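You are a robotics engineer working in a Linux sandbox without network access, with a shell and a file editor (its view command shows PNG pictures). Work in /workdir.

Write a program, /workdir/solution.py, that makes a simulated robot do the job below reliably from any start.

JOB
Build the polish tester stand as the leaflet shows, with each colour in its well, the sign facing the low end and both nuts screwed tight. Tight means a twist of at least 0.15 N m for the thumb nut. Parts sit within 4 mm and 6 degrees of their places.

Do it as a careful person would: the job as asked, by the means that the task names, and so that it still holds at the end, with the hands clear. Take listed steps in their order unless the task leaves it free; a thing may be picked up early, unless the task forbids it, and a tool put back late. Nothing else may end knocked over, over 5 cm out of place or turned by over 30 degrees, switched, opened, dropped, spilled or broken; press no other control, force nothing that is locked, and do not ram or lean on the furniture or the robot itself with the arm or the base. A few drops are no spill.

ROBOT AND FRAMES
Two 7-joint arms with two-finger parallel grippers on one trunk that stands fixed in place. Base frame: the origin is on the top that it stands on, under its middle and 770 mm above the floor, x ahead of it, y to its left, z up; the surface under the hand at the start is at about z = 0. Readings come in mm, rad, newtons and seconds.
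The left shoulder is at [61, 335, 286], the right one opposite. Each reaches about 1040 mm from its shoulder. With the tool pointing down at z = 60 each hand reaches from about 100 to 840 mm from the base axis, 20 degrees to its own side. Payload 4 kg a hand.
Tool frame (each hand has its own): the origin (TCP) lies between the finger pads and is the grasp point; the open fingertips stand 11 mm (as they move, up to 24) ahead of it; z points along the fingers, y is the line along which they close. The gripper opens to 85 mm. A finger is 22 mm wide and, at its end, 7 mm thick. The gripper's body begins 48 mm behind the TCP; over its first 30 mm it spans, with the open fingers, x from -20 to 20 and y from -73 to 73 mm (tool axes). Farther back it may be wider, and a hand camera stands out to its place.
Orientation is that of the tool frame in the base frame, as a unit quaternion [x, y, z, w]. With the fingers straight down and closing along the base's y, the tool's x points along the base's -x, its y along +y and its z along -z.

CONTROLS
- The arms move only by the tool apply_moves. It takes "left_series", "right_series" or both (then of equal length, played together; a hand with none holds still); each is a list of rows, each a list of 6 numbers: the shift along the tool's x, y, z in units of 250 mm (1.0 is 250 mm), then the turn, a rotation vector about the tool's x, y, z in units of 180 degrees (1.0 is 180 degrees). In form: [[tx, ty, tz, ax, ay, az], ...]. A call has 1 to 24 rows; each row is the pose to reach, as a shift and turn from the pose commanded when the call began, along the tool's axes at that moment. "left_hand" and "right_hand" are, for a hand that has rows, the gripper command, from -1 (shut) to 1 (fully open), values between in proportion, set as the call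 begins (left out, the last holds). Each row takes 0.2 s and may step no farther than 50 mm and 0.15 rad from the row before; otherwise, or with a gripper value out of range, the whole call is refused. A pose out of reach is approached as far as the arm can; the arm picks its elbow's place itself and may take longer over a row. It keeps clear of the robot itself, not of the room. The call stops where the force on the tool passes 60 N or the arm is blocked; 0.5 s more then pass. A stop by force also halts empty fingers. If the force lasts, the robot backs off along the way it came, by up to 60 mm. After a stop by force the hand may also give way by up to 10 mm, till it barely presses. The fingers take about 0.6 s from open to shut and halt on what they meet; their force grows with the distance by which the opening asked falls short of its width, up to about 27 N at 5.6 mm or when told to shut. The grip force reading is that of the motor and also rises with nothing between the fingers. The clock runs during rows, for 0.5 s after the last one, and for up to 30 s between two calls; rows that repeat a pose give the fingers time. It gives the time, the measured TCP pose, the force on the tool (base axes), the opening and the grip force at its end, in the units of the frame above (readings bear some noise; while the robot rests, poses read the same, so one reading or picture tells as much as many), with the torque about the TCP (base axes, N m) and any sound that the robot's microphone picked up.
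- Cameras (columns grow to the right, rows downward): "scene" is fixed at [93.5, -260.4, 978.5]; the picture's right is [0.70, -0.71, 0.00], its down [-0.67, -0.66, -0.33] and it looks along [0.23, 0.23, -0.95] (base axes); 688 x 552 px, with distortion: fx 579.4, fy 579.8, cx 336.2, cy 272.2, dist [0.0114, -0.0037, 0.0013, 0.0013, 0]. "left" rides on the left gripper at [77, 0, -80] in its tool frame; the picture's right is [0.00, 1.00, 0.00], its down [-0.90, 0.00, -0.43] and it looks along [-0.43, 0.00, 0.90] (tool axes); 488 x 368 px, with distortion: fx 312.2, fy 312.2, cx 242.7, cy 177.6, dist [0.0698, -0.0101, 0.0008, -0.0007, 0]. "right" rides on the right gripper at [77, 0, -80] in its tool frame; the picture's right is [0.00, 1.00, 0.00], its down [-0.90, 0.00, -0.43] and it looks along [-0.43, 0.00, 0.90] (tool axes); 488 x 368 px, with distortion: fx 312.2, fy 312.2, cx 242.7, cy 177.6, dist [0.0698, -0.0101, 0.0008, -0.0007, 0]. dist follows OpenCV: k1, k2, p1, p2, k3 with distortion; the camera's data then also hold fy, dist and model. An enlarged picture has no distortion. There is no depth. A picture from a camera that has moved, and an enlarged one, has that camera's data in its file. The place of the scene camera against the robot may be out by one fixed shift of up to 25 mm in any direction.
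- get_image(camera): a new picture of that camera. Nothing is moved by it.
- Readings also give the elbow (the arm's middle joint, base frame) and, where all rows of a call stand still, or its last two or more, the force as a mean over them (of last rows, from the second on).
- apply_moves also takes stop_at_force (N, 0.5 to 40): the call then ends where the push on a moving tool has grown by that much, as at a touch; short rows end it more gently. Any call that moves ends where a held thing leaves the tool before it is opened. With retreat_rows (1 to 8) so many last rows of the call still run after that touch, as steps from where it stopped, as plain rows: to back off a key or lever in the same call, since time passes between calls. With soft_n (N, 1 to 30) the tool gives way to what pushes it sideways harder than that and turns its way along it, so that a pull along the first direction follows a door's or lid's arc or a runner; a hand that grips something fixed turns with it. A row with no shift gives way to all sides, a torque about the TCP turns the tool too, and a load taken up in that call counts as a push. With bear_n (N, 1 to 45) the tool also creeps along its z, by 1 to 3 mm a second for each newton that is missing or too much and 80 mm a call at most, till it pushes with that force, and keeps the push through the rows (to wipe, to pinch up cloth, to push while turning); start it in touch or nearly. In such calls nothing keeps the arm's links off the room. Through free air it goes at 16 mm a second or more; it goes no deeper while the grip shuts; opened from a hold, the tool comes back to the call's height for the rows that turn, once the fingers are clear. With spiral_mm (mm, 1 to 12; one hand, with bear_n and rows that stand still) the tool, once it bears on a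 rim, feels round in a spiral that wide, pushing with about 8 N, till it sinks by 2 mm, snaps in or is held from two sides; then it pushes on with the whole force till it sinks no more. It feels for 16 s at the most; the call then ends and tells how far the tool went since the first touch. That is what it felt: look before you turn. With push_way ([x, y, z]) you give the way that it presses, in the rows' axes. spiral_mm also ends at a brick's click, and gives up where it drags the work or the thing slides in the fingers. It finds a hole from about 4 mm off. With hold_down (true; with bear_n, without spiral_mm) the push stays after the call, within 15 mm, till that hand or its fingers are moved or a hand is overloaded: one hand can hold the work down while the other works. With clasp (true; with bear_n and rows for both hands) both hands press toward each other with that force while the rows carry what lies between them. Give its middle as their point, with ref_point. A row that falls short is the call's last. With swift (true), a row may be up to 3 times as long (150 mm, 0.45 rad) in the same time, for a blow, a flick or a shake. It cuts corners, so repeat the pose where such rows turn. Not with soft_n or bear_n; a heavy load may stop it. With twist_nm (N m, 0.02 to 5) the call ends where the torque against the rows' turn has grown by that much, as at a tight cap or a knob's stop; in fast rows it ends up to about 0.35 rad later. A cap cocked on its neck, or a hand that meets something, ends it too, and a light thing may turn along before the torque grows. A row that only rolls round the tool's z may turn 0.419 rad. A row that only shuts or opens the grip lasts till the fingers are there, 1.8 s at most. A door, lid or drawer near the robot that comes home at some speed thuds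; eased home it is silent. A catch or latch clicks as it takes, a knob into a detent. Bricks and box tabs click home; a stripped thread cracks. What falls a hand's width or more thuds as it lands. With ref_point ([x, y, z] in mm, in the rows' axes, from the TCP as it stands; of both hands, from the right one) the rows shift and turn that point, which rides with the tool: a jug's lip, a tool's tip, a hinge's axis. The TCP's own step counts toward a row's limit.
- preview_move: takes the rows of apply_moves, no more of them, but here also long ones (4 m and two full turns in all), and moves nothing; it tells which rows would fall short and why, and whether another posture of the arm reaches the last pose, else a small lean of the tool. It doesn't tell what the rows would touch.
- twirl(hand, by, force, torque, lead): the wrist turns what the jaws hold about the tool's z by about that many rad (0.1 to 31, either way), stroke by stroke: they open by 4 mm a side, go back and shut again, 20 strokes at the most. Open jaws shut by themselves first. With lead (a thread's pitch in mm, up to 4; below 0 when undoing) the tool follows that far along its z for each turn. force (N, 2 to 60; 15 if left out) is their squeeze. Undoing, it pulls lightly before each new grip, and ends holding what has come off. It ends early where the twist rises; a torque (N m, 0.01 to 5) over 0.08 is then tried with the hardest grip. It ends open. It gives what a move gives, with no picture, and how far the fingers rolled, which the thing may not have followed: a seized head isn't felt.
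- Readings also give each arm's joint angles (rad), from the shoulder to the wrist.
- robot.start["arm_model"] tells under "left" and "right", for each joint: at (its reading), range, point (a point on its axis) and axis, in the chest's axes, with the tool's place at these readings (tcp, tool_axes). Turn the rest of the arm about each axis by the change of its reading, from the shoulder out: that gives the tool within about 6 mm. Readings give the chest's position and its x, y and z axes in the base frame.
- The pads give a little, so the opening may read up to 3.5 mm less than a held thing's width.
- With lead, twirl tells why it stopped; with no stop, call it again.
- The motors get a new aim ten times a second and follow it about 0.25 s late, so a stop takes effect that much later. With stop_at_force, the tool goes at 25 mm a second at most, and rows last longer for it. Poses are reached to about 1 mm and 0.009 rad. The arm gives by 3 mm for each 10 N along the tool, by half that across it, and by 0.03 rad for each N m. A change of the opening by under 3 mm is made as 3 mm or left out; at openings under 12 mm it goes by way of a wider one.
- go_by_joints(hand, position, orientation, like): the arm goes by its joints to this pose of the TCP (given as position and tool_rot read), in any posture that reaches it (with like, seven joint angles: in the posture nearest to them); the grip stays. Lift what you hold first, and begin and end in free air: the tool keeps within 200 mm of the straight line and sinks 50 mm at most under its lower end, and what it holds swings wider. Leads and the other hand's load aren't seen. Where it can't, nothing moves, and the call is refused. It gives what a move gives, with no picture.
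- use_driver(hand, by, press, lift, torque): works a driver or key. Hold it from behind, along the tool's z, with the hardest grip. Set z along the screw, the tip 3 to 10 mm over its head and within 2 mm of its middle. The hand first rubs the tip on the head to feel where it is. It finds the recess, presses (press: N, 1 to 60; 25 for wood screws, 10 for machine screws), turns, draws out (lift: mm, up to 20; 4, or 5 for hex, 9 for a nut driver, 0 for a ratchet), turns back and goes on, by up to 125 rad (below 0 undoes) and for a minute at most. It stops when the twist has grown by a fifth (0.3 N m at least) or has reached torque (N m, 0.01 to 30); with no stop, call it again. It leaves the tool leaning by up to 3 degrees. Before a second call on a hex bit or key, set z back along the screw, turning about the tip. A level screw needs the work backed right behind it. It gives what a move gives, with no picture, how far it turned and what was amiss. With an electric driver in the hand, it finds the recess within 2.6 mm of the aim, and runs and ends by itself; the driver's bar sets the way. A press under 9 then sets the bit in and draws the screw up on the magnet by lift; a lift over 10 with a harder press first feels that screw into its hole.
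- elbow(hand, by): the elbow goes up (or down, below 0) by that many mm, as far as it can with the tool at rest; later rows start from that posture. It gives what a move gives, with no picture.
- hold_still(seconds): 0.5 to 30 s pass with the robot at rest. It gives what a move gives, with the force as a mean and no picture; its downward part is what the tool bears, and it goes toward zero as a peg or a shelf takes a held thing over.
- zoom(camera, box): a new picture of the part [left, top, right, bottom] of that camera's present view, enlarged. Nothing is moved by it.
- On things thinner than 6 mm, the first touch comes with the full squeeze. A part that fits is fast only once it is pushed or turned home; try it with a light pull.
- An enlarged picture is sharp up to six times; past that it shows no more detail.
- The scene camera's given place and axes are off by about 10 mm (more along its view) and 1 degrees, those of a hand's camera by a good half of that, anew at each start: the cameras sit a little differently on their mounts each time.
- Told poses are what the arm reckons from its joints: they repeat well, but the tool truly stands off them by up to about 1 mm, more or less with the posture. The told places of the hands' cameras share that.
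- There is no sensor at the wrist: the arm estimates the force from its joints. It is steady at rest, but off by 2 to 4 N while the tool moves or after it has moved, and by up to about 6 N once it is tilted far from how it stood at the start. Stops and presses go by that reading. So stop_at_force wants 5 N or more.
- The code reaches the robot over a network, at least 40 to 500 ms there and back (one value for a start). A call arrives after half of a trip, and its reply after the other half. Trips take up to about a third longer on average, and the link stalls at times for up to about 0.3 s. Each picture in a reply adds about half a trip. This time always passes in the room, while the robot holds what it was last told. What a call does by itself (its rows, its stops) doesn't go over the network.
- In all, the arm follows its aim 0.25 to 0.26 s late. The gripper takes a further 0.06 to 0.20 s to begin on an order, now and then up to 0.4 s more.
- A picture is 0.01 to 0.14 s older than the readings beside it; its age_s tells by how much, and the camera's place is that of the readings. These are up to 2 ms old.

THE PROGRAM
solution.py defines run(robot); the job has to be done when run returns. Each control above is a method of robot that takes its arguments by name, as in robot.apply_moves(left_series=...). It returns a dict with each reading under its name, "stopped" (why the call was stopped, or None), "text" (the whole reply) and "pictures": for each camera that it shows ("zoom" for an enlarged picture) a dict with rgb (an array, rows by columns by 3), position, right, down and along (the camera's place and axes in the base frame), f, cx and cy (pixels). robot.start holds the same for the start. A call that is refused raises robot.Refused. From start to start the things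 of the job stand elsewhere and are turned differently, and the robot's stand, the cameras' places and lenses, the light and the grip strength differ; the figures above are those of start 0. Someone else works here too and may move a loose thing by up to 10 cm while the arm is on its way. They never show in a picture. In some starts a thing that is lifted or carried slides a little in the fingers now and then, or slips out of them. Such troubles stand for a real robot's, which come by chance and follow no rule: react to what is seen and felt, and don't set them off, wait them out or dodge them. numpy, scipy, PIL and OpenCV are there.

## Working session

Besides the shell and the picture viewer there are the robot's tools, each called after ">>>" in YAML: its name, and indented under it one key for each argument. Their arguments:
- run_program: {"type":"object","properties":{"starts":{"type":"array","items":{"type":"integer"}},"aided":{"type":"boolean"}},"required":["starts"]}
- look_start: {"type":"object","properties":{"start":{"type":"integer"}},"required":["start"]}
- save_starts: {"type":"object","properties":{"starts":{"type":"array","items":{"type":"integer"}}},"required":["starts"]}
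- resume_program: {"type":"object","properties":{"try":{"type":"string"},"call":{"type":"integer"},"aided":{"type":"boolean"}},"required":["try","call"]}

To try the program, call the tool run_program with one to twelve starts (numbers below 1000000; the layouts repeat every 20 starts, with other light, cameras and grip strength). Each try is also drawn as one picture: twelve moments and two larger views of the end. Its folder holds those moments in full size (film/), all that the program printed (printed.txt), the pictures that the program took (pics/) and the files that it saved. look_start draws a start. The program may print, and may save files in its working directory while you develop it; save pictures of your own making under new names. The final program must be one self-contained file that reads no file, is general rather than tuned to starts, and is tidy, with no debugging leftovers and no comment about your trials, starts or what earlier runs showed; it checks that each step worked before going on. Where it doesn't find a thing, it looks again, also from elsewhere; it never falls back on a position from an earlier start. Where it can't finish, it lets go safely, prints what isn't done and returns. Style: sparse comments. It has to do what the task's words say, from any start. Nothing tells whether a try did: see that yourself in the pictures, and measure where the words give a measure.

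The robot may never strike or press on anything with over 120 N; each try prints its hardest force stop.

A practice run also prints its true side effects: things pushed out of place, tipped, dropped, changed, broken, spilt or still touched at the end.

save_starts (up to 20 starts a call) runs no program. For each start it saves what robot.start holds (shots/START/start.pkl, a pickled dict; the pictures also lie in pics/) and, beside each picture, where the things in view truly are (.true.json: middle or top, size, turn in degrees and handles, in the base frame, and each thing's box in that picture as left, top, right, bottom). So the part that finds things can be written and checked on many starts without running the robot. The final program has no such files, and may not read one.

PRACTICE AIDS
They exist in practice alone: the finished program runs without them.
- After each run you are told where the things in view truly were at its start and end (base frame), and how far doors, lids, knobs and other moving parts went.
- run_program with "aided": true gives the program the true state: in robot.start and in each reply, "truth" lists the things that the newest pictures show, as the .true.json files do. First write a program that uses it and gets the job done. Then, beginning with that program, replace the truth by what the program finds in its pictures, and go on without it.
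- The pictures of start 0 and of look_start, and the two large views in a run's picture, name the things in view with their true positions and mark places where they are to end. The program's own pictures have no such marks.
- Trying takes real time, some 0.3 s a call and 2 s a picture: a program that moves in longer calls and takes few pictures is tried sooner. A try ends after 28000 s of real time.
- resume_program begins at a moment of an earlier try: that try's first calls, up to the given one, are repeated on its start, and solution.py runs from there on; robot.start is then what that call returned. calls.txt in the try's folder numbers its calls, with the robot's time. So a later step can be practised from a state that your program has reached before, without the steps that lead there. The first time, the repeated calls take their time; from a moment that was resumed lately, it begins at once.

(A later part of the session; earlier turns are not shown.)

```bash
cd /workdir; cut -c1-210 runs/009_start8/log.txt | grep -v found; echo; cut -c1-210 runs/009_start0/log.txt | grep -v found
```

```text
[15 26s] elbow 
[26 46s] calibrate True (1.3 2.5 7.1 | 0.4 -0.1 0.5) (1.5 2.8 -6.0 | -0.4 0.1 -0.3) (281.2 72.8 0.0 | -0.0 -0.0 -93.1) 0.83
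[26 46s] checkpoint 0
[26 46s] ===== side
[26 46s] plan right w10 (0.0 55.0 140.8 | 127.3 127.3 0.0) tilts [0. 0.] True 0.97
[28 57s] plan right w10 (0.0 55.0 140.8 | 127.3 127.3 0.0) tilts [0. 0.] True 0.98
[30 60s] study 0.89 (0.4 -0.0 0.6 | 0.1 -0.2 -0.2) [ 354.8 -279.5   92.9] 1.00
[32 64s] feel False to go 0.6 F [-0.2 -0.4 -0.4]  q3 -0.81
[33 65s] grip 0 -> 9.9
[36 71s] stand 0.83 (-0.9 0.6 0.4 | 0.0 0.0 -0.2)
[38 74s] stand 0.81 (0.4 -0.6 0.5 | 0.0 0.1 0.1)
[39 74s] line_up [-0.8 -0.2  0.2] ['0.70']
[39 74s] load 0.72 (0.8 -0.9 1.1 | -0.3 -0.1 -0.4)
[39 74s]    part vs seat (0.6 0.1 42.0 | -0.3 -0.1 -0.4)
[41 76s] stand 0.81 (-0.0 -0.2 0.1 | -0.0 -0.0 0.0)
[42 76s] line_up [-1.  -0.2  0. ] ['0.71']
[42 76s] load 0.76 (0.7 -0.7 1.1 | -0.1 0.0 -0.4)
[42 76s]    part vs seat (0.1 -0.3 22.7 | -0.0 0.2 0.1)
[44 81s] feel True to go 3.4 F [ 2.7 -1.4  1.7] (1.0 0.3 0.5 | -0.2 -0.3 -0.2) q3 -0.71
[45 81s] stand 0.78 (0.0 0.0 -0.3 | -0.0 -0.0 0.0)
[46 81s] line_up [-1.1 -0.1  0.8] ['0.69']
[46 81s] load 0.76 (1.6 -1.0 0.9 | -0.1 -0.3 -0.2)
[46 81s]    part vs seat (0.2 0.4 0.0 | 0.0 -0.6 -0.0)
[47 83s] grip 24 -> 24.3
[49 85s] stand 0.76 (-0.2 -0.4 -0.7 | 0.1 -0.0 -0.0) s[0.4 0.3]
[50 85s] line_up [-1.6 -0.5  1. ] ['0.69', '0.70']
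[50 85s] checkpoint 1
[50 85s] ===== side
[50 85s] plan right w10 (0.0 55.0 140.8 | 127.3 127.3 0.0) tilts [0. 0.] True 0.86
[52 90s] plan right w10 (0.0 55.0 140.8 | 127.3 127.3 0.0) tilts [0. 0.] True 0.86
[54 92s] study 0.90 (0.3 0.7 1.0 | 0.3 -0.0 -0.1) [ 355.2 -334.6   93.2] 1.00
[56 96s] feel False to go 0.3 F [-1.1  0.8  1.3]  q3 -0.90
[57 98s] grip 0 -> 9.9
[60 103s] stand 0.78 (0.5 1.1 0.0 | -0.0 0.0 -0.0) s[-0.4 -0.1]
[62 106s] stand 0.73 (0.8 -0.8 0.8 | -0.1 -0.1 0.1) s[-0.1  0.1]
[63 106s] line_up [-0.9  0.4  0.7] ['0.83', '0.64']
[63 106s] load 0.61 (1.1 -2.1 1.4 | -0.7 -0.2 -0.3)
[63 106s]    part vs seat (1.7 -2.4 42.5 | -0.7 -0.4 -0.2)
[65 108s] stand 0.73 (0.1 0.1 0.1 | 0.0 0.0 0.0) s[-0.1 -0.1]
[66 108s] line_up [-0.9  0.5  0.8] ['0.76', '0.63']
[66 108s] load 0.75 (1.0 -2.0 1.6 | -0.5 0.1 -0.0)
[66 108s]    part vs seat (-0.8 -0.2 22.2 | 0.1 0.5 0.1)
[68 114s] feel True to go 3.6 F [1.7 1.  1.9] (0.9 -0.6 0.9 | -0.3 -0.2 -0.1) q3 -0.72
[69 114s] stand 0.72 (-0.1 -0.1 -0.1 | 0.0 0.0 0.0) s[-0. -0.]
[70 114s] line_up [-0.9  0.4  0.1] ['0.65', '0.61']
[70 114s] load 0.71 (0.9 -1.9 1.6 | -0.5 0.1 -0.1)
[70 114s]    part vs seat (-0.7 0.5 0.6 | -0.1 -0.2 -0.0)
[71 117s] grip 24 -> 24.0
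[73 118s] stand 0.75 (-0.7 -0.3 -1.6 | 0.1 -0.0 -0.0) s[0. 0.] s[0.2 0.2]
[74 118s] line_up [-1.8 -0.8  1.5] ['0.66', '0.62', '0.59']
[74 118s] checkpoint 2
[74 118s] ===== brace
[74 118s] plan right w8 (2.8 0.0 32.4 | 178.5 0.0 -23.5) tilts [15. 15.] True 1.30
[76 123s] plan right w8 (-2.8 0.0 32.4 | 0.0 165.0 0.0) tilts [15. 15.] True 1.31
[78 126s] study 0.96 (1.2 0.1 2.3 | 1.2 -0.7 0.0) [348.8 300.4  27.2] 1.00
[80 130s] feel False to go 0.5 F [-0.7 -1.2 -1.9]  q3 -0.84
[81 131s] grip 0 -> 8.0
[84 137s] elbow 
[87 143s] stand 0.74 (-0.4 0.8 1.0 | -0.2 -0.0 -0.0) s[0.  0.1] s[0.2 0.1]
[89 146s] stand 0.69 (0.3 0.1 0.0 | -0.1 0.1 -0.1) s[0.3 0.1] s[0.1 0.1]
[90 146s] line_up [-0.5 -0.3  0.5] ['0.56', '0.63', '0.60']
[90 146s] load 0.80 (-1.3 1.0 0.7 | -0.1 -0.7 -0.1)
[90 146s]    part vs seat (-1.0 0.2 64.3 | 0.2 -0.9 0.0)
[92 148s] stand 0.72 (-0.1 -0.1 0.0 | 0.1 0.1 0.0) s[0.4 0. ] s[0.1 0.1]
[93 148s] line_up [-0.7 -0.3  1.2] ['0.55', '0.64', '0.64']
[93 148s] load 0.83 (-1.3 0.9 1.8 | -0.2 -1.5 -0.1)
[93 148s]    part vs seat (0.2 0.2 45.6 | -0.1 -0.8 0.0)
[95 151s] feel True to go 42.2 F [0.6 0.8 0.5] (0.1 1.0 39.2 | -0.2 -0.5 0.0) q3 0.20
[96 151s] stand 0.70 (0.2 -0.1 -0.1 | 0.0 -0.0 -0.0) s[ 0.5 -0. ] s[-0.   0.2]
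[97 151s] line_up [-0.8 -0.2  1.5] ['0.56', '0.67', '0.65']
[97 151s] load 0.85 (-1.0 0.9 2.2 | -0.3 -2.3 -0.1)
[97 151s]    part vs seat (-0.3 0.3 39.5 | -0.3 -1.1 0.0)
[98 158s] work_in [ -0.3   2.7 -17.5] [ 1.4  0.2 -0.1] the right tool went since the first touch: [1.8, 0.3, -17.6] / stopped in row 2 (right hand): it sank and bears again, or is held from two sides; the comma
[99 158s] stand 0.49 (-0.3 0.2 -0.1 | 0.1 -0.2 0.3) s[-0.1  0.1] s[-0. -0.]
[100 158s] line_up [-0.7 -0.8  0.1] ['0.54', '0.61', '0.67']
[100 158s] load 0.71 (-1.5 0.9 4.5 | -0.6 -0.8 0.1)
[100 158s]    part vs seat (-2.4 2.4 24.0 | -0.5 4.0 -0.2)
[103 161s] stand 0.71 (0.1 -0.1 -0.1 | -0.1 0.2 -0.3) s[0.4 0.1] s[ 0.1 -0.3]
[104 161s] line_up [-0.6 -0.5  1.5] ['0.57', '0.67', '0.57']
[104 161s] load 0.72 (-0.8 1.0 4.3 | -0.3 0.5 0.0)
[104 161s]    part vs seat (-1.5 -0.2 43.5 | 0.4 1.1 0.6)
[106 166s] feel True to go 36.0 F [-0.5 -2.1  1.8] (0.6 -0.0 33.0 | -0.2 -0.6 -0.0) q3 0.20
[107 166s] stand 0.70 (0.7 -0.0 -0.3 | 0.0 0.1 0.0) s[0.2 0.2] s[-0.1 -0.3]
[108 166s] line_up [-0.7 -0.2  2.2] ['0.53', '0.67', '0.56']
[108 166s] load 0.83 (-1.2 1.0 3.2 | -0.1 -0.5 -0.0)
[108 166s]    part vs seat (-1.3 -0.4 31.7 | -0.0 -1.4 -0.1)
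[109 172s] work_in [  0.6   3.3 -19.8] [ 0.4 -1.8  0.9] the right tool went since the first touch: [2.5, 0.1, -20.1] / stopped in row 2 (right hand): it sank and bears again, or is held from two sides; the comm
[110 172s] stand 0.54 (-1.6 0.1 -0.1 | -0.1 -0.1 -0.2) s[-0.1  0.5] s[-0.  0.]
[111 172s] line_up [-0.5 -1.8 -0.5] ['0.54', '0.61', '0.62']
[111 172s] load 0.82 (-1.9 1.2 3.1 | 0.2 -1.6 -0.2)
[111 172s]    part vs seat (-1.0 2.0 11.5 | 0.4 -1.4 0.4)
[114 176s] stand 0.70 (1.5 0.0 -0.1 | 0.0 0.1 0.3) s[0.2 0.1] s[-0.   0.1]
[115 176s] line_up [-0.7 -0.4  2.2] ['0.55', '0.67', '0.61']
[115 176s] load 0.71 (-1.6 1.1 3.4 | 0.0 -1.7 -0.1)
[115 176s]    part vs seat (-3.0 -0.4 44.1 | -0.0 -0.2 -0.5)
[117 180s] feel True to go 39.2 F [-0.4  0.1  0.9] (-0.2 1.4 36.2 | -0.3 0.4 -0.0) q3 0.22
[118 180s] stand 0.67 (-0.3 0.0 0.4 | 0.0 -0.1 -0.1) s[0.4 0.2] s[-0.   0.1]
[119 180s] line_up [-0.5 -0.4  1.5] ['0.55', '0.66', '0.64']
[119 180s] load 0.79 (-1.2 1.0 3.8 | -0.1 -1.5 0.0)
[119 180s]    part vs seat (-0.7 0.8 36.0 | -0.5 0.9 0.3)
[120 184s] work_in [  1.    0.5 -13.3] [ 0.8  0.8 -0.5] the right tool went since the first touch: [0.0, -0.4, -5.2] / stopped in row 2 (right hand): it sank and bears again, or is held from two sides; the comm
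[121 184s] stand 0.66 (0.3 -0.1 -0.1 | -0.0 -0.0 -0.1) s[0.3 0.1] s[ 0. -0.]
[122 184s] line_up [-0.6 -0.5  1.3] ['0.55', '0.66', '0.68']
[122 184s] load 0.80 (-1.7 1.1 3.7 | 0.0 2.8 -0.1)
[122 184s]    part vs seat (-1.8 1.0 22.5 | -0.2 5.9 0.4)
[125 187s] stand 0.72 (-0.4 0.1 0.2 | 0.0 0.0 0.0) s[0.3 0.1] s[ 0.2 -0.3]
[126 187s] line_up [-0.5 -0.5  1.4] ['0.53', '0.65', '0.59']
[126 187s] load 0.74 (-1.7 1.1 3.7 | -0.0 2.9 0.1)
[126 187s]    part vs seat (-0.6 -0.8 43.8 | -0.2 0.2 0.0)
[128 192s] feel True to go 35.9 F [-0.2 -0.8  0.7] (0.9 -0.6 32.9 | 0.1 -0.2 0.0) q3 0.20
[129 192s] stand 0.71 (0.4 -0.1 -0.3 | 0.0 0.1 0.0) s[0.2 0.2] s[ 0.  -0.3]
[130 192s] line_up [-0.6 -0.3  2.3] ['0.53', '0.65', '0.58']
[130 192s] load 0.78 (-1.6 1.1 3.6 | 0.0 2.3 -0.0)
[130 192s]    part vs seat (-0.3 -0.9 32.7 | 0.2 -0.7 -0.0)
[131 200s] work_in [ -2.1   3.6 -25.3] [ 0.4 -1.   0.7] the right tool went since the first touch: [3.3, 2.5, -24.3] / stopped in row 2 (right hand): it sank and bears again, or is held from two sides; the comm
[132 200s] stand 0.69 (-0.2 -0.1 -0.1 | -0.1 -0.2 -0.1) s[-0.2  0.4] s[0. 0.]
[133 200s] line_up [-0.6 -0.9  0.4] ['0.56', '0.58', '0.92']
[133 200s] load 0.79 (-1.6 1.1 2.9 | 0.2 0.4 -0.2)
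[133 200s]    part vs seat (-2.2 1.9 6.8 | 0.2 -3.5 0.2)
[134 203s] SETBACK <run_path>.Setback: it doesn't go in from this grip
[137 211s] END real 427 s

[2 4s] elbow 
[26 43s] calibrate True (3.2 5.8 -1.5 | 0.2 0.0 0.3) (0.3 4.5 -7.8 | -0.1 -0.4 -0.0) (332.2 13.6 -0.0 | 0.0 -0.0 -18.1) 0.82
[26 43s] checkpoint 0
[26 43s] ===== side
[26 43s] plan right w10 (0.0 55.0 140.8 | 127.3 127.3 0.0) tilts [0. 0.] True 0.98
[28 54s] plan right w10 (0.0 55.0 140.8 | 127.3 127.3 0.0) tilts [0. 0.] True 0.98
[30 57s] study 0.86 (0.6 -0.4 0.7 | -0.0 -0.1 -0.0) [ 355.  -279.9   92. ] 1.00
[32 60s] feel False to go 0.5 F [ 0.8 -1.   0.7]  q3 -0.86
[33 62s] grip 0 -> 10.0
[36 67s] stand 0.84 (-0.3 1.1 0.5 | -0.1 0.0 -0.2)
[38 70s] stand 0.86 (0.2 -1.1 -0.5 | 0.1 0.1 0.1)
[39 70s] line_up [-0.8  0.3  1.3] ['0.84']
[39 70s] load 0.60 (1.8 -2.8 -0.4 | -0.6 -0.7 -0.2)
[39 70s]    part vs seat (2.4 -1.9 42.2 | -0.7 -0.9 -0.3)
[41 72s] stand 0.82 (0.3 -0.1 -0.0 | -0.0 -0.0 0.0)
[42 72s] line_up [-0.5  0.1  1.1] ['0.74']
[42 72s] load 0.60 (1.8 -3.2 -0.5 | -0.7 -0.6 -0.0)
[42 72s]    part vs seat (-0.1 -0.6 22.0 | -0.2 0.1 0.3)
[44 76s] feel True to go 15.3 F [-0.5 -0.9 -0.2] (0.9 0.6 12.0 | 0.3 -0.1 -0.1) q3 -0.50
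[45 76s] stand 0.85 (-0.3 0.1 0.2 | -0.0 -0.0 -0.0)
[46 76s] line_up [-0.8 -0.1 -1.1] ['0.76']
[46 76s] load 0.56 (1.7 -5.0 -1.2 | -1.0 -0.6 -0.0)
[46 76s]    part vs seat (0.6 -0.2 10.9 | -0.0 -0.1 -0.2)
[47 94s] work_in [-0.9 -2.3 -0.5] [ 1.3 -0.4  8.4] the right tool went since the first touch: [-2.1, -0.9, -0.5]
[48 94s] stand 0.83 (0.1 0.0 0.1 | -0.0 0.0 0.0)
[49 94s] line_up [-0.7 -0.2 -1.5] ['0.76']
[49 94s] load 0.60 (1.9 -1.2 -0.6 | 1.5 -0.6 0.2)
[49 94s]    part vs seat (0.2 2.6 10.8 | 2.7 -0.6 -0.2)
[52 97s] stand 0.83 (0.1 0.1 -0.1 | 0.0 0.0 0.0)
[53 97s] line_up [-0.5  0.3  1.4] ['0.75']
[53 97s] load 0.62 (1.5 0.6 -0.6 | 1.9 -0.0 0.4)
[53 97s]    part vs seat (0.3 2.9 21.9 | 0.5 0.4 0.3)
[55 101s] feel True to go 17.5 F [-0.7 -0.2  0.7] (-0.4 -0.7 14.6 | -0.1 0.2 -0.3) q3 -0.46
[56 101s] stand 0.85 (-0.2 -0.2 0.0 | -0.0 0.0 -0.0)
[57 101s] line_up [-0.7 -0.  -0.7] ['0.75']
[57 101s] load 0.58 (1.3 -0.3 -0.9 | 1.8 0.1 0.3)
[57 101s]    part vs seat (-0.9 -0.6 14.2 | -0.1 0.2 -0.3)
[58 108s] work_in [ -1.8  -3.5 -13.9] [1.2 0.3 2.1] the right tool went since the first touch: [-3.2, -1.6, -14.0] / stopped in row 2 (right hand): it sank and bears again, or is held from two sides; the comman
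[59 108s] stand 0.85 (0.1 0.1 -0.1 | 0.0 -0.0 0.0)
[60 108s] line_up [-0.5 -0.   0.3] ['0.74']
[60 108s] load 0.62 (0.8 0.4 -0.5 | 1.9 0.3 0.2)
[60 108s]    part vs seat (0.2 -2.4 0.6 | -0.2 -0.8 0.5)
[61 110s] grip 24 -> 24.5
[63 111s] stand 0.81 (-0.0 -0.1 0.5 | -0.0 -0.0 -0.1) s[-0.5  0.7]
[64 111s] line_up [-0.3  0.7  2.2] ['0.75', '0.51']
[64 111s] checkpoint 1
[64 111s] ===== side
[64 111s] plan right w10 (0.0 55.0 140.8 | 127.3 127.3 0.0) tilts [0. 0.] True 0.84
[66 115s] plan right w10 (0.0 55.0 140.8 | 127.3 127.3 0.0) tilts [0. 0.] True 0.84
[68 118s] study 0.90 (0.4 0.1 0.3 | 0.2 -0.1 -0.3) [ 354.9 -335.1   91.6] 1.00
[70 121s] feel False to go 0.3 F [0.3 1.1 0.4]  q3 -0.88
[71 122s] grip 0 -> 10.0
[73 125s] apply_moves stopped in row 4 (right hand): the held thing left the tool; the commanded pose is now the measured one
[73 125s] forget side
[74 126s] grip 85 -> 85.2
[74 126s] SETBACK <run_path>.Setback: it slipped out of the fingers
[78 133s] locate side (array([ 387.8, -334.9,   92.3]), '1.00')
[78 133s] plan right w10 (0.0 55.0 140.8 | 127.3 127.3 0.0) tilts [0. 0.] True 0.82
[80 136s] plan right w10 (0.0 55.0 140.8 | 127.3 127.3 0.0) tilts [0. 0.] True 0.82
[82 139s] study 0.84 (0.6 -0.2 -0.6 | 0.1 -0.2 -0.2) [ 387.1 -335.4   92. ] 1.00
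[84 143s] feel False to go 0.8 F [ 0.7 -1.   1.7]  q3 0.24
[85 144s] grip 0 -> 10.0
[88 149s] stand 0.68 (0.6 1.3 -0.0 | 0.0 -0.0 0.3) s[-0.3 -0.4]
[90 152s] stand 0.66 (0.1 -1.7 -0.9 | -0.1 -0.1 -0.1) s[-0.2  0.1]
[91 152s] line_up [-0.2  0.4  2.7] ['0.87', '0.68']
[91 152s] load 0.62 (1.2 -3.0 0.4 | -0.7 -0.5 -0.2)
[91 152s]    part vs seat (0.5 -0.7 43.6 | -0.4 -0.3 -0.0)
[93 154s] stand 0.71 (-0.1 0.1 -0.0 | -0.0 0.0 0.1) s[-0.2 -0.2]
[94 154s] line_up [-0.   0.1  2.4] ['0.80', '0.68']
[94 154s] load 0.64 (1.3 -1.9 1.8 | -0.5 -0.5 -0.1)
[94 154s]    part vs seat (1.0 -0.1 23.3 | -0.3 -0.3 0.0)
[96 160s] feel True to go 3.7 F [ 0.8 -1.5  1.3] (-0.5 0.0 0.7 | -0.1 -0.1 -0.1) q3 0.56
[97 160s] stand 0.70 (-0.2 0.5 -0.3 | 0.1 -0.0 0.0) s[-0.  0.]
[98 160s] line_up [-0.2 -0.1  2.6] ['0.80', '0.72']
[98 160s] load 0.60 (1.7 -1.9 1.9 | -0.5 -0.7 -0.2)
[98 160s]    part vs seat (-0.1 0.5 0.9 | -0.1 -0.4 -0.2)
[99 162s] grip 24 -> 24.5
[101 163s] stand 0.82 (0.2 -0.2 0.5 | 0.0 0.0 0.1) s[ 0. -0.] s[-0.4  0.4]
[102 163s] line_up [ 0.1 -0.   1.8] ['0.83', '0.69', '0.63']
[102 163s] checkpoint 2
[102 163s] ===== brace
[102 163s] plan right w8 (2.8 0.0 32.4 | 178.5 0.0 -23.5) tilts [15. 15.] True 1.32
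[105 170s] plan right w8 (2.8 0.0 32.4 | 178.5 0.0 -23.5) tilts [15. 15.] True 1.32
[107 174s] study 0.97 (0.0 0.1 0.8 | 0.7 0.0 -0.0) [322.5 263.1  25.9] 1.00
[109 177s] feel False to go 1.0 F [-0.7  1.3  0.4]  q3 -0.00
[110 178s] grip 0 -> 8.0
[113 183s] stand 0.76 (0.0 0.4 0.8 | 0.0 -0.0 -0.1) s[-0.2  0.1] s[-0.  -0.1]
[115 186s] stand 0.69 (-1.0 -0.3 -0.9 | -0.2 -0.1 -0.1) s[-0.1 -0.1] s[-0.3  0.1]
[116 186s] line_up [-1.  -0.4  0.9] ['0.50', '0.61', '0.69']
[116 186s] load 0.82 (0.2 -1.8 -0.0 | -1.0 0.0 -0.0)
[116 186s]    part vs seat (1.9 -2.6 64.5 | -0.7 0.0 0.2)
[118 187s] stand 0.77 (0.1 0.3 -0.3 | 0.1 -0.0 -0.0) s[-0.1  0.1] s[-0.2  0.1]
[119 187s] line_up [-1.  -0.6  1. ] ['0.51', '0.61', '0.71']
[119 187s] load 0.80 (0.3 -2.2 0.2 | -1.7 0.0 -0.0)
[119 187s]    part vs seat (-0.2 0.3 44.4 | -0.8 0.1 -0.1)
[121 191s] feel True to go 31.8 F [-0.4  1.6  0.2] (0.4 -1.5 28.8 | -0.1 -0.2 0.0) q3 0.32
[122 191s] stand 0.70 (-0.4 0.1 -0.0 | -0.0 0.0 0.1) s[-0.1  0.2] s[-0.2 -0.1]
[123 191s] line_up [-1.2 -0.4  0.7] ['0.55', '0.61', '0.76']
[123 191s] load 0.77 (0.1 -2.4 0.6 | -1.9 0.0 -0.1)
[123 191s]    part vs seat (0.8 -0.3 28.6 | -0.2 -0.2 -0.1)
[124 195s] work_in [ -0.4  -0.6 -27.3] [1.5 0.5 1.3] the right tool went since the first touch: [-0.1, 0.1, -26.8] / stopped in row 2 (right hand): it sank and bears again, or is held from two sides; the comman
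[125 195s] stand 0.69 (-0.2 -0.3 0.3 | 0.1 0.1 -0.0) s[0. 0.] s[-0.1 -0.2]
[126 195s] line_up [-1.5 -1.   1.2] ['0.45', '0.61', '0.94']
[126 195s] load 0.82 (0.4 -2.5 -1.0 | -2.1 -0.6 -0.2)
[126 195s]    part vs seat (0.7 0.8 -0.7 | -0.9 -0.3 0.0)
[127 197s] grip 22 -> 21.9
[129 198s] stand 0.75 (0.5 0.1 0.1 | -0.2 -0.1 0.1) s[-0.1 -0.2] s[-0.2 -0.7]
[130 198s] line_up [-1.1 -0.2  1.5] ['0.52', '0.58', '0.80', '0.58']
[130 198s] checkpoint 3
[130 198s] ===== tray
[130 198s] plan right w44 (0.0 0.0 23.5 | 0.0 180.0 0.0) tilts [1. 0.] True 0.73
[132 203s] plan right w44 (0.0 0.0 23.5 | 0.0 180.0 0.0) tilts [1. 0.] True 0.79
[134 207s] study 0.95 (0.1 -0.4 0.5 | -1.0 -0.3 -0.0) [255.5 316.9  16. ] 1.00
[136 210s] feel False to go 0.7 F [0.7 1.2 0.9]  q3 0.55
[137 212s] grip 0 -> 44.0
[140 218s] stand 0.88 (-0.2 0.8 -0.6 | 0.0 0.1 -0.0) s[-0.2 -0.4] s[-0.2 -0.1]
[142 220s] stand 0.84 (-0.3 -0.5 -0.3 | -0.0 0.0 -0.1) s[-0.  0.] s[-0.  -0.3]
[143 220s] line_up [-1.5 -1.9 -0.5] ['0.47', '0.61', '0.74', '0.90']
[143 220s] load 0.82 (1.8 1.2 -0.7 | 0.2 0.2 0.0)
[143 220s]    part vs seat (0.6 1.0 61.6 | 0.2 0.5 0.3)
[145 222s] stand 0.83 (0.2 -0.0 0.2 | -0.0 0.0 0.0) s[-0.1  0. ] s[ 0.  -0.3]
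[146 222s] line_up [-1.3 -1.8 -0.6] ['0.41', '0.62', '0.77', '0.89']
[146 222s] load 0.83 (1.7 1.3 -0.6 | 0.3 0.2 0.1)
[146 222s]    part vs seat (0.5 -0.3 41.9 | 0.0 0.1 0.3)
[148 229s] feel True to go 4.1 F [-2.5 -1.  -0.5] (1.2 1.3 0.7 | 0.2 0.0 0.3) q3 0.24
[149 229s] stand 0.53 (0.1 1.3 1.0 | 0.1 0.0 0.0) s[0.  0.2] s[-0.1 -0.1]
[150 229s] line_up [-0.8 -0.9  0. ] ['0.40', '0.67', '0.71', '0.78']
[150 229s] load 0.87 (1.5 1.3 -0.1 | 0.2 0.3 -0.0)
[150 229s]    part vs seat (0.3 1.4 0.3 | 0.1 0.0 0.1)
[151 230s] grip 58 -> 58.5
[153 231s] stand 0.82 (0.0 -1.6 -0.1 | -0.3 -0.1 0.1) s[ 0.2 -0. ] s[-0. -0.] t[0.3 0.1]
[154 231s] line_up [-0.9 -0.7  0.8] ['0.48', '0.41', '0.70', '0.87']
[154 231s] checkpoint 4
[154 231s] ===== tray
[154 231s] plan right w44 (0.0 0.0 26.5 | 0.0 180.0 0.0) tilts [2. 0.] True 0.83
[156 237s] plan right w44 (0.0 0.0 26.5 | 0.0 180.0 0.0) tilts [1. 0.] True 0.78
[158 240s] study 0.96 (0.1 -0.3 -0.0 | -1.0 0.1 -0.0) [173.1 241.   15.8] 1.00
[160 243s] feel False to go 0.8 F [-1.1  0.3 -0.1]  q3 0.57
[161 244s] grip 0 -> 44.0
[164 250s] stand 0.81 (0.2 0.3 0.0 | 0.2 0.1 0.0) s[ 0. -0.] s[-0.   0.1] t[0.  0.2]
[166 253s] stand 0.90 (-0.1 0.1 -0.3 | 0.0 0.0 0.0) s[0.  0.2] s[ 0.1 -0. ] t[-0.  -0.1]
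[167 253s] line_up [-1.  -0.9  0.4] ['0.43', '0.64', '0.74', '0.39']
[167 253s] load 0.82 (1.6 1.2 -4.7 | -0.1 -0.2 -0.0)
[167 253s]    part vs seat (1.4 1.1 38.0 | -0.0 -0.1 0.2)
[169 254s] stand 0.90 (0.0 -0.1 0.2 | -0.1 -0.0 0.0) s[0.1 0.1] s[-0.1  0. ] t[-0. -0.]
[170 254s] line_up [-1.1 -0.5  0.4] ['0.42', '0.68', '0.70', '0.60']
[170 254s] load 0.81 (1.4 1.2 -4.4 | -0.0 -0.2 -0.0)
[170 254s]    part vs seat (-0.4 0.1 21.7 | 0.0 -0.2 0.2)
[172 259s] feel True to go 3.7 F [-0.6 -0.5  0.2] (-0.3 0.6 0.6 | -0.2 0.0 -0.0) q3 0.26
[173 259s] stand 0.89 (-0.1 -0.2 0.0 | -0.0 0.0 0.0) s[0.1 0.2] s[-0.   0.1] t[ 0.1 -0. ]
[174 259s] line_up [-1.1 -0.1  0.7] ['0.46', '0.69', '0.81', '0.72']
[174 259s] load 0.84 (1.5 1.3 -4.4 | 0.1 -0.1 -0.0)
[174 259s]    part vs seat (-0.9 -0.6 0.5 | -0.0 0.1 0.0)
[175 261s] grip 58 -> 58.5
[177 262s] stand 0.92 (0.4 0.2 0.1 | -0.0 -0.0 -0.0) s[ 0. -0.] s[-0.2 -0.2] t[-0.2 -0. ] t[0.6 0.6]
[178 262s] line_up [-1.  -0.6  0.3] ['0.36', '0.69', '0.81', '0.81']
[178 262s] checkpoint 5
[178 262s] END real 520 s
```

```bash
cd /workdir; k=1.6 python3 replay.py 009_start8 89 90 97 100
```

```text
(no output)
```

View /workdir/tmp/a.png

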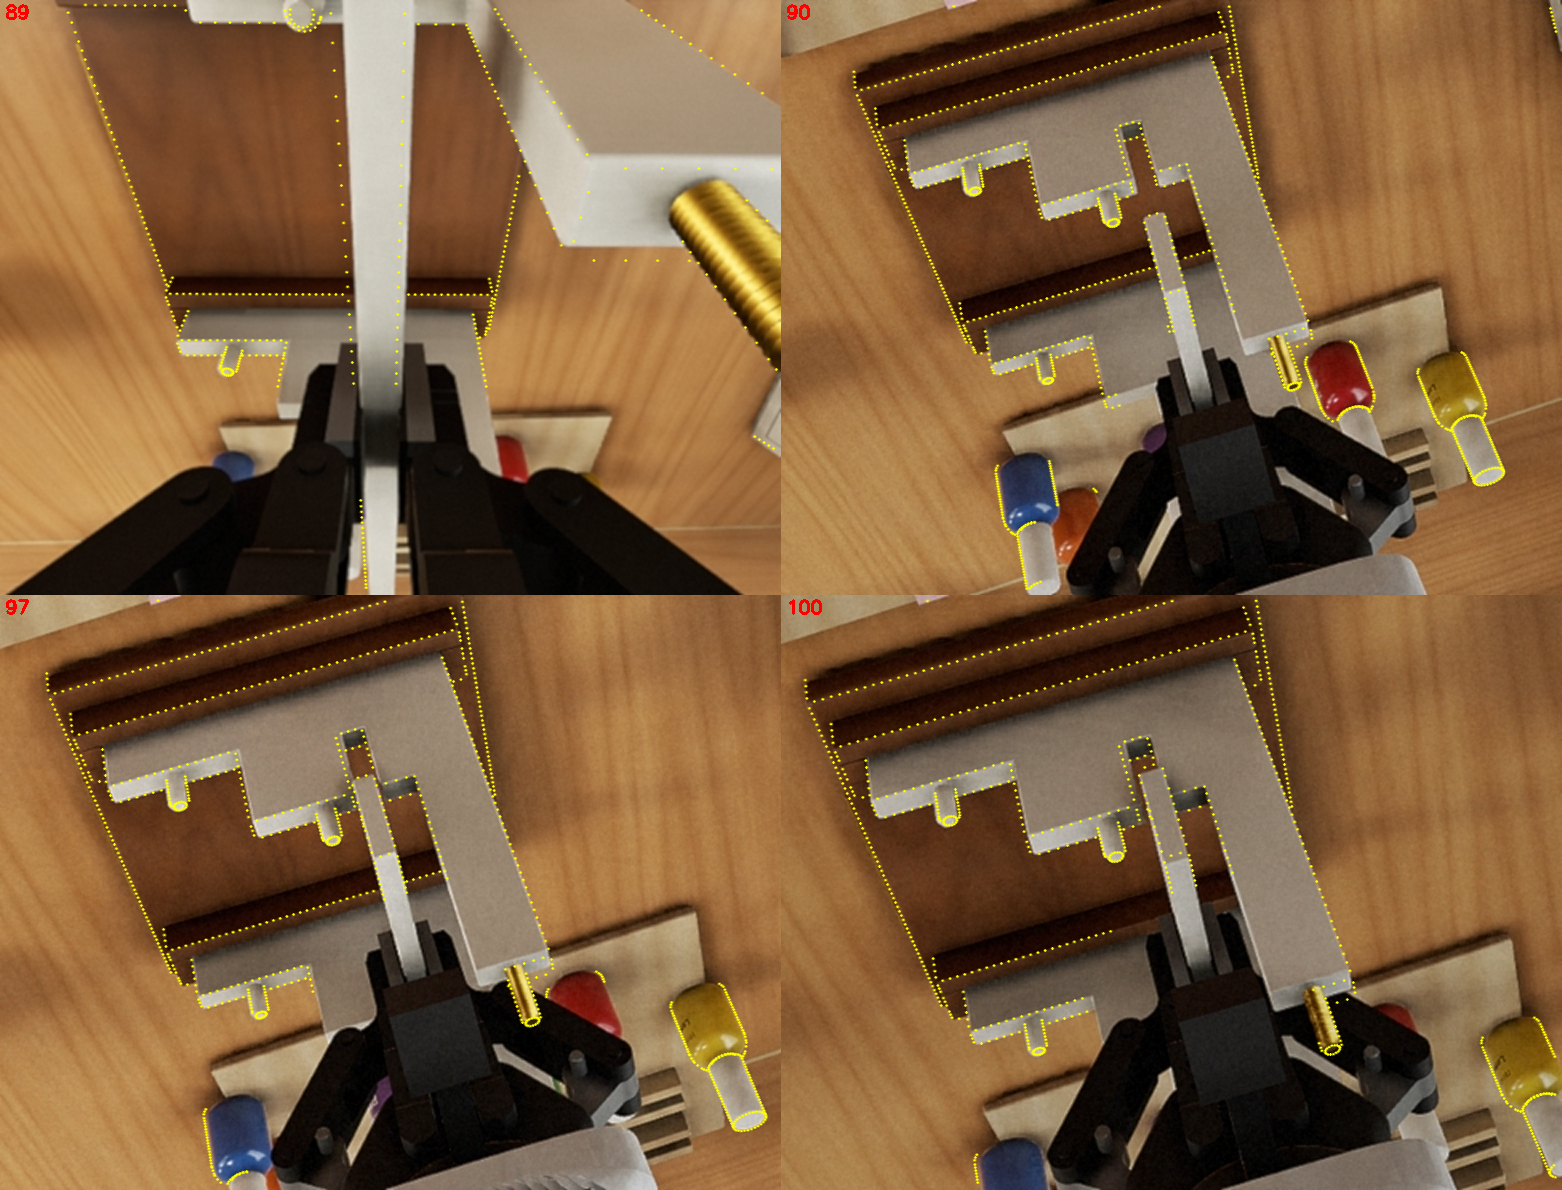

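```bash
cd /workdir; sed -n 80,100p dev.py; cut -c1-170 runs/009_start10/log.txt | grep -E "=====|feel|work_in|SETBACK|part vs|load"; cut -c1-170 runs/009_start7/log.txt | grep -E "=====|feel|work_in|SETBACK|load"
```

```text
def rect(v,T,z,xr,yr,s=4,gain=1.):
    u=np.arange(*xr,1/s);w=np.arange(yr[1],yr[0],-1/s);uu,ww=np.meshgrid(u,w)
    P=carry(T,np.stack([uu,ww,0*uu+z],-1).reshape(-1,3));m=v.project(P).astype(np.float32).reshape(len(w),len(u),2)
    im=cv2.remap(v.rgb[...,::-1].copy(),m[...,0],m[...,1],cv2.INTER_CUBIC)
    im=np.clip(im*gain,0,255).astype(np.uint8)
    for a in np.arange(np.ceil(xr[0]/10)*10,xr[1],10):
        x=int(round((a-xr[0])*s));cv2.putText(im,'%d'%a,(x-8,12),0,.35,(255,255,0))
        for b in np.arange(np.ceil(yr[0]/10)*10,yr[1],10):
            y=int(round((yr[1]-b)*s));cv2.drawMarker(im,(x,y),(255,255,0),cv2.MARKER_CROSS,3);cv2.putText(im,'%d'%b,(0,y+4),0,.35,(255,255,0))
    return im
[28 45s] ===== side
[34 63s] feel False to go 1.1 F [-1.3 -1.6  0.2]  q3 -0.60
[41 73s] load 0.72 (1.3 -0.7 2.6 | 0.1 -0.1 -0.1)
[41 73s]    part vs seat (1.8 0.4 45.0 | 0.2 -0.4 -0.1)
[44 76s] load 0.69 (1.4 -1.4 2.4 | 0.2 -0.1 0.0)
[44 76s]    part vs seat (0.6 0.1 21.5 | 0.2 0.1 0.5)
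[46 81s] feel True to go 3.8 F [-1.1 -0.6  1.3] (0.4 -1.2 1.2 | -0.4 -0.1 0.1) q3 -0.05
[48 81s] load 0.70 (1.3 -1.2 2.9 | 0.3 -0.1 0.1)
[48 81s]    part vs seat (-0.1 0.0 1.4 | -0.3 -0.1 0.0)
[52 84s] ===== side
[58 96s] feel False to go 0.9 F [ 2.2 -1.5  0.4]  q3 -0.63
[65 106s] load 0.75 (1.4 -1.1 0.8 | -0.3 -0.2 -0.0)
[65 106s]    part vs seat (2.9 -2.9 43.9 | -0.7 -0.5 -0.0)
[68 107s] load 0.74 (1.4 -1.2 1.4 | -0.5 -0.2 0.0)
[68 107s]    part vs seat (-0.4 0.2 21.4 | 0.1 0.1 0.0)
[70 112s] feel False to go 4.1 F [0.7 0.6 6. ] (0.3 0.1 1.2 | -0.1 0.1 0.1) q3 -0.13
[72 112s] load 0.73 (0.9 -1.8 2.1 | -0.5 0.0 -0.2)
[72 112s]    part vs seat (-0.2 0.5 1.5 | -0.1 0.3 -0.1)
[76 116s] ===== brace
[83 131s] feel False to go 0.4 F [-0.4 -0.9 -0.5]  q3 -0.73
[90 141s] load 0.78 (0.2 1.6 -0.2 | 0.8 -0.0 0.1)
[90 141s]    part vs seat (-1.2 1.1 64.6 | 0.6 0.1 0.4)
[93 143s] load 0.80 (0.3 1.8 -0.8 | 1.2 -0.2 0.1)
[93 143s]    part vs seat (0.0 0.7 43.0 | 0.6 -0.3 0.1)
[95 149s] feel True to go 12.1 F [ 0.9 -0.3  1.5] (0.1 0.8 9.1 | -0.1 -0.1 0.1) q3 -0.38
[97 149s] load 0.81 (0.4 1.9 -0.6 | 1.3 -0.2 0.1)
[97 149s]    part vs seat (-0.7 -1.3 9.2 | -0.1 0.1 0.0)
[98 158s] work_in [-0.1 -5.9 -0.3] [-1.3 -0.1  0.9] the right tool went since the first touch: [2.5, -3.6, 0.0] / stopped in row 2 (right hand): it sank and bears again, 
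[100 158s] load 0.81 (0.4 1.8 -1.5 | 1.4 -0.2 0.2)
[100 158s]    part vs seat (-0.7 -0.6 8.1 | -0.1 0.1 0.3)
[104 161s] load 0.79 (0.2 1.9 -0.8 | 1.5 -0.2 0.2)
[104 161s]    part vs seat (-0.9 -1.2 44.1 | -0.0 0.0 -0.4)
[106 167s] feel True to go 4.0 F [-0.7 -0.5 -0.4] (0.2 0.0 0.9 | -0.2 -0.1 0.2) q3 -0.34
[108 167s] load 0.79 (0.1 1.8 -1.5 | 1.3 0.0 0.1)
[108 167s]    part vs seat (-0.3 -1.3 0.3 | -0.6 0.2 0.2)
[112 170s] ===== tray
[118 181s] feel False to go 0.4 F [ 2.  -1.3  2.7]  q3 -0.20
[125 190s] load 0.77 (1.7 1.1 -0.8 | 0.7 -0.4 0.1)
[125 190s]    part vs seat (2.2 1.2 62.1 | 0.8 -0.5 0.2)
[128 192s] load 0.73 (1.9 1.1 -1.0 | 0.7 -0.5 0.1)
[128 192s]    part vs seat (0.1 1.0 42.3 | -0.1 -0.2 -0.0)
[130 198s] feel True to go 17.0 F [-1.4  0.9  0.5] (0.2 0.5 14.0 | 0.0 -0.2 0.1) q3 -0.37
[132 198s] load 0.71 (2.1 1.1 -1.2 | 0.7 -0.3 0.0)
[132 198s]    part vs seat (-1.3 -0.1 14.2 | 0.2 -0.0 0.4)
[133 207s] work_in [ -3.7  -4.4 -14. ] [-0.6 -1.4 -1.6] the right tool went since the first touch: [-1.0, -3.7, -14.1] / stopped in row 2 (right hand): it sank and bears 
[135 207s] load 0.79 (1.6 1.1 -0.7 | 0.7 -0.0 0.1)
[135 207s]    part vs seat (0.9 3.7 -0.1 | 0.5 0.0 0.6)
[139 210s] ===== tray
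[145 221s] feel False to go 1.5 F [ 1.3 -0.6  0.7]  q3 -0.14
[152 230s] load 0.56 (0.7 1.1 0.4 | -0.1 0.9 -0.0)
[152 230s]    part vs seat (1.4 1.2 41.2 | -0.0 0.7 0.0)
[155 232s] load 0.53 (0.7 1.1 0.5 | 0.1 1.2 -0.1)
[155 232s]    part vs seat (-0.3 0.2 22.4 | 0.3 0.6 0.0)
[157 238s] feel True to go 3.7 F [ 1.7 -0.3  0.8] (-0.3 0.6 0.6 | 0.1 0.3 0.1) q3 -0.36
[159 238s] load 0.55 (0.6 1.1 0.8 | -0.6 1.4 0.0)
[159 238s]    part vs seat (-1.2 -1.0 1.3 | -0.9 0.3 -0.1)
[26 42s] ===== side
[32 59s] feel False to go 0.6 F [-1.7  0.   1. ]  q3 -1.00
[39 69s] load 0.63 (1.2 -0.5 -0.2 | 0.0 -0.2 -0.1)
[42 71s] load 0.77 (0.8 -0.5 0.7 | -0.1 0.1 -0.3)
[44 75s] feel True to go 4.1 F [-1.2  0.8  2.3] (0.2 -0.2 0.9 | 0.1 0.1 -0.3) q3 -0.55
[46 75s] load 0.75 (0.7 -0.5 1.0 | -0.3 0.1 -0.3)
[50 79s] ===== side
[56 90s] feel False to go 0.8 F [-0.2  0.1  0.8]  q3 -1.00
[63 100s] load 0.73 (1.2 1.3 1.3 | 0.2 -0.0 -0.1)
[66 102s] load 0.79 (1.0 1.2 1.3 | 0.1 0.1 -0.2)
[68 105s] feel True to go 18.0 F [ 0.6 -1.1  0.7] (0.7 -2.4 15.5 | -0.5 -0.1 0.2) q3 -0.53
[70 105s] load 0.81 (1.0 1.1 1.4 | -0.0 0.1 -0.2)
[71 109s] work_in [  2.2   2.2 -13.1] [ 0.5 -0.5 -1.2] the right tool went since the first touch: [0.6, 2.6, -12.0] / stopped in row 2 (right hand): it sank and bears aga
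[73 109s] load 0.78 (1.1 -3.3 3.3 | -2.0 0.1 -0.1)
[77 112s] load 0.76 (1.5 -3.9 4.0 | -2.4 -0.0 0.0)
[79 115s] feel True to go 17.1 F [-1.8  0.5  0. ] (0.6 -1.0 14.5 | -0.4 -0.2 -0.1) q3 -0.48
[81 115s] load 0.80 (1.1 -6.1 4.1 | -3.3 0.1 -0.1)
[82 119s] work_in [  2.5   1.5 -12.3] [-0.4 -2.7 -0.4] the right tool went since the first touch: [0.7, 2.9, -11.4] / stopped in row 2 (right hand): it sank and bears aga
[84 119s] load 0.80 (1.0 -9.1 5.8 | -4.8 0.1 -0.2)
[88 122s] load 0.63 (1.3 -6.0 5.9 | -4.7 0.1 0.0)
[90 127s] feel True to go 4.5 F [ 0.7 -0.6  0.1] (0.2 -0.1 1.7 | -0.2 -0.0 -0.1) q3 -0.43
[92 127s] load 0.79 (0.9 -10.6 6.1 | -5.3 0.1 -0.3)
[96 130s] ===== brace
[105 148s] feel False to go 0.7 F [ 1.7 -0.7  2.7]  q3 -0.34
[112 158s] load 0.43 (2.0 0.2 -1.0 | 0.6 -0.6 -0.2)
[115 160s] load 0.49 (2.3 0.6 -0.6 | 1.4 -0.6 -0.0)
[117 164s] feel True to go 32.8 F [-1.1 -0.3  0.5] (-0.4 0.9 29.8 | 0.0 0.1 -0.0) q3 0.03
[119 164s] load 0.48 (2.3 0.9 -0.5 | 2.0 -0.5 -0.0)
[120 172s] work_in [ -2.6   1.5 -20.5] [ 0.4 -1.  -0.2] the right tool went since the first touch: [-3.0, 1.6, -20.0] / stopped in row 2 (right hand): it sank and bears a
[122 172s] load 0.46 (2.3 0.8 -1.3 | 2.1 -0.4 -0.1)
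[126 175s] load 0.49 (2.5 1.2 -0.8 | 2.4 -0.4 -0.1)
[128 180s] feel True to go 32.6 F [ 1.   1.  -0.2] (0.2 1.5 29.6 | -0.1 0.2 -0.2) q3 0.04
[130 180s] load 0.48 (2.5 1.2 -1.1 | 2.6 -0.4 -0.2)
[131 186s] work_in [ -0.3   1.7 -28.4] [-0.3 -1.5  0.2] the right tool went since the first touch: [-1.2, 2.6, -28.0] / stopped in row 2 (right hand): it sank and bears a
[133 186s] load 0.46 (2.5 1.0 -1.0 | 2.4 -0.5 -0.0)
[137 189s] ===== tray
[143 200s] feel False to go 0.4 F [ 1.1 -0.5  2.3]  q3 0.22
[150 209s] load 0.82 (2.1 1.2 -1.1 | 0.2 -0.2 0.1)
[153 210s] load 0.73 (2.5 1.3 -1.3 | 0.2 -0.1 -0.0)
[155 216s] feel True to go 17.1 F [ 1.8 -0.6 -1.1] (-0.9 0.9 14.1 | 0.2 0.1 0.1) q3 0.03
[157 216s] load 0.89 (1.7 1.4 -0.6 | 0.5 0.1 0.1)
[158 226s] work_in [ 0.3 -2.9 -6.8] [-0.9 -1.5 -0.5] the right tool went since the first touch: [1.7, -1.3, -6.8] / stopped in row 2 (right hand): it sank and bears again
[160 226s] load 0.75 (1.9 1.2 -1.1 | 0.4 -1.4 -0.0)
[164 229s] load 0.81 (2.3 1.2 -1.2 | 0.1 -1.7 -0.1)
[166 234s] feel True to go 16.8 F [-1.1  0.   1.8] (0.2 1.0 13.8 | -0.0 0.2 0.4) q3 0.03
[168 234s] load 0.72 (2.9 1.1 -2.0 | 0.2 -2.1 -0.4)
[169 242s] work_in [-1.7 -4.1 -7.6] [ 1.1 -1.6 -0.3] the right tool went since the first touch: [0.0, -3.3, -7.0] / stopped in row 2 (right hand): it sank and bears again
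[171 242s] load 0.75 (2.5 1.2 -1.3 | 0.5 0.1 -0.3)
[175 245s] load 0.81 (2.2 1.2 -1.1 | 0.2 0.2 -0.1)
[177 249s] feel True to go 35.6 F [-0.1  0.3 -2.2] (-0.0 0.3 32.6 | -0.1 -0.1 -0.2) q3 0.04
[179 249s] load 0.66 (2.7 1.0 -1.8 | -0.0 -0.5 -0.3)
[180 255s] work_in [-0.8 -2.  -9. ] [-0.6 -3.  -1.5] the right tool went since the first touch: [0.0, -0.4, -7.6] / stopped in row 2 (right hand): it sank and bears again
[182 255s] load 0.83 (2.1 1.1 -1.0 | -0.1 -0.6 -0.2)
[186 258s] load 0.76 (2.4 1.2 -1.1 | -0.2 -0.9 -0.2)
[188 263s] feel True to go 17.1 F [-2.  -0.7  2.4] (0.1 1.9 14.1 | 0.2 0.0 0.0) q3 0.03
[190 263s] load 0.68 (2.8 0.8 -1.9 | -0.2 -1.1 -0.2)
[191 270s] work_in [ -0.8  -4.3 -14.1] [-1.  -1.3  0.3] the right tool went since the first touch: [0.8, -3.0, -13.7] / stopped in row 2 (right hand): it sank and bears a
[193 270s] load 0.65 (4.2 0.6 -2.5 | 0.2 -2.4 -0.1)
[197 273s] ===== tray
[203 284s] feel False to go 1.1 F [-0.6  0.7 -1.3]  q3 0.25
[210 293s] load 0.82 (0.6 1.3 -0.0 | -0.5 0.3 0.0)
[213 295s] load 0.82 (0.6 1.4 -0.0 | -0.5 0.2 0.1)
[215 299s] feel True to go 3.4 F [ 0.9 -0.5  0.9] (-0.5 0.6 0.3 | -0.2 0.3 -0.0) q3 0.07
[217 299s] load 0.75 (0.5 1.7 0.5 | 0.0 0.3 0.1)
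```

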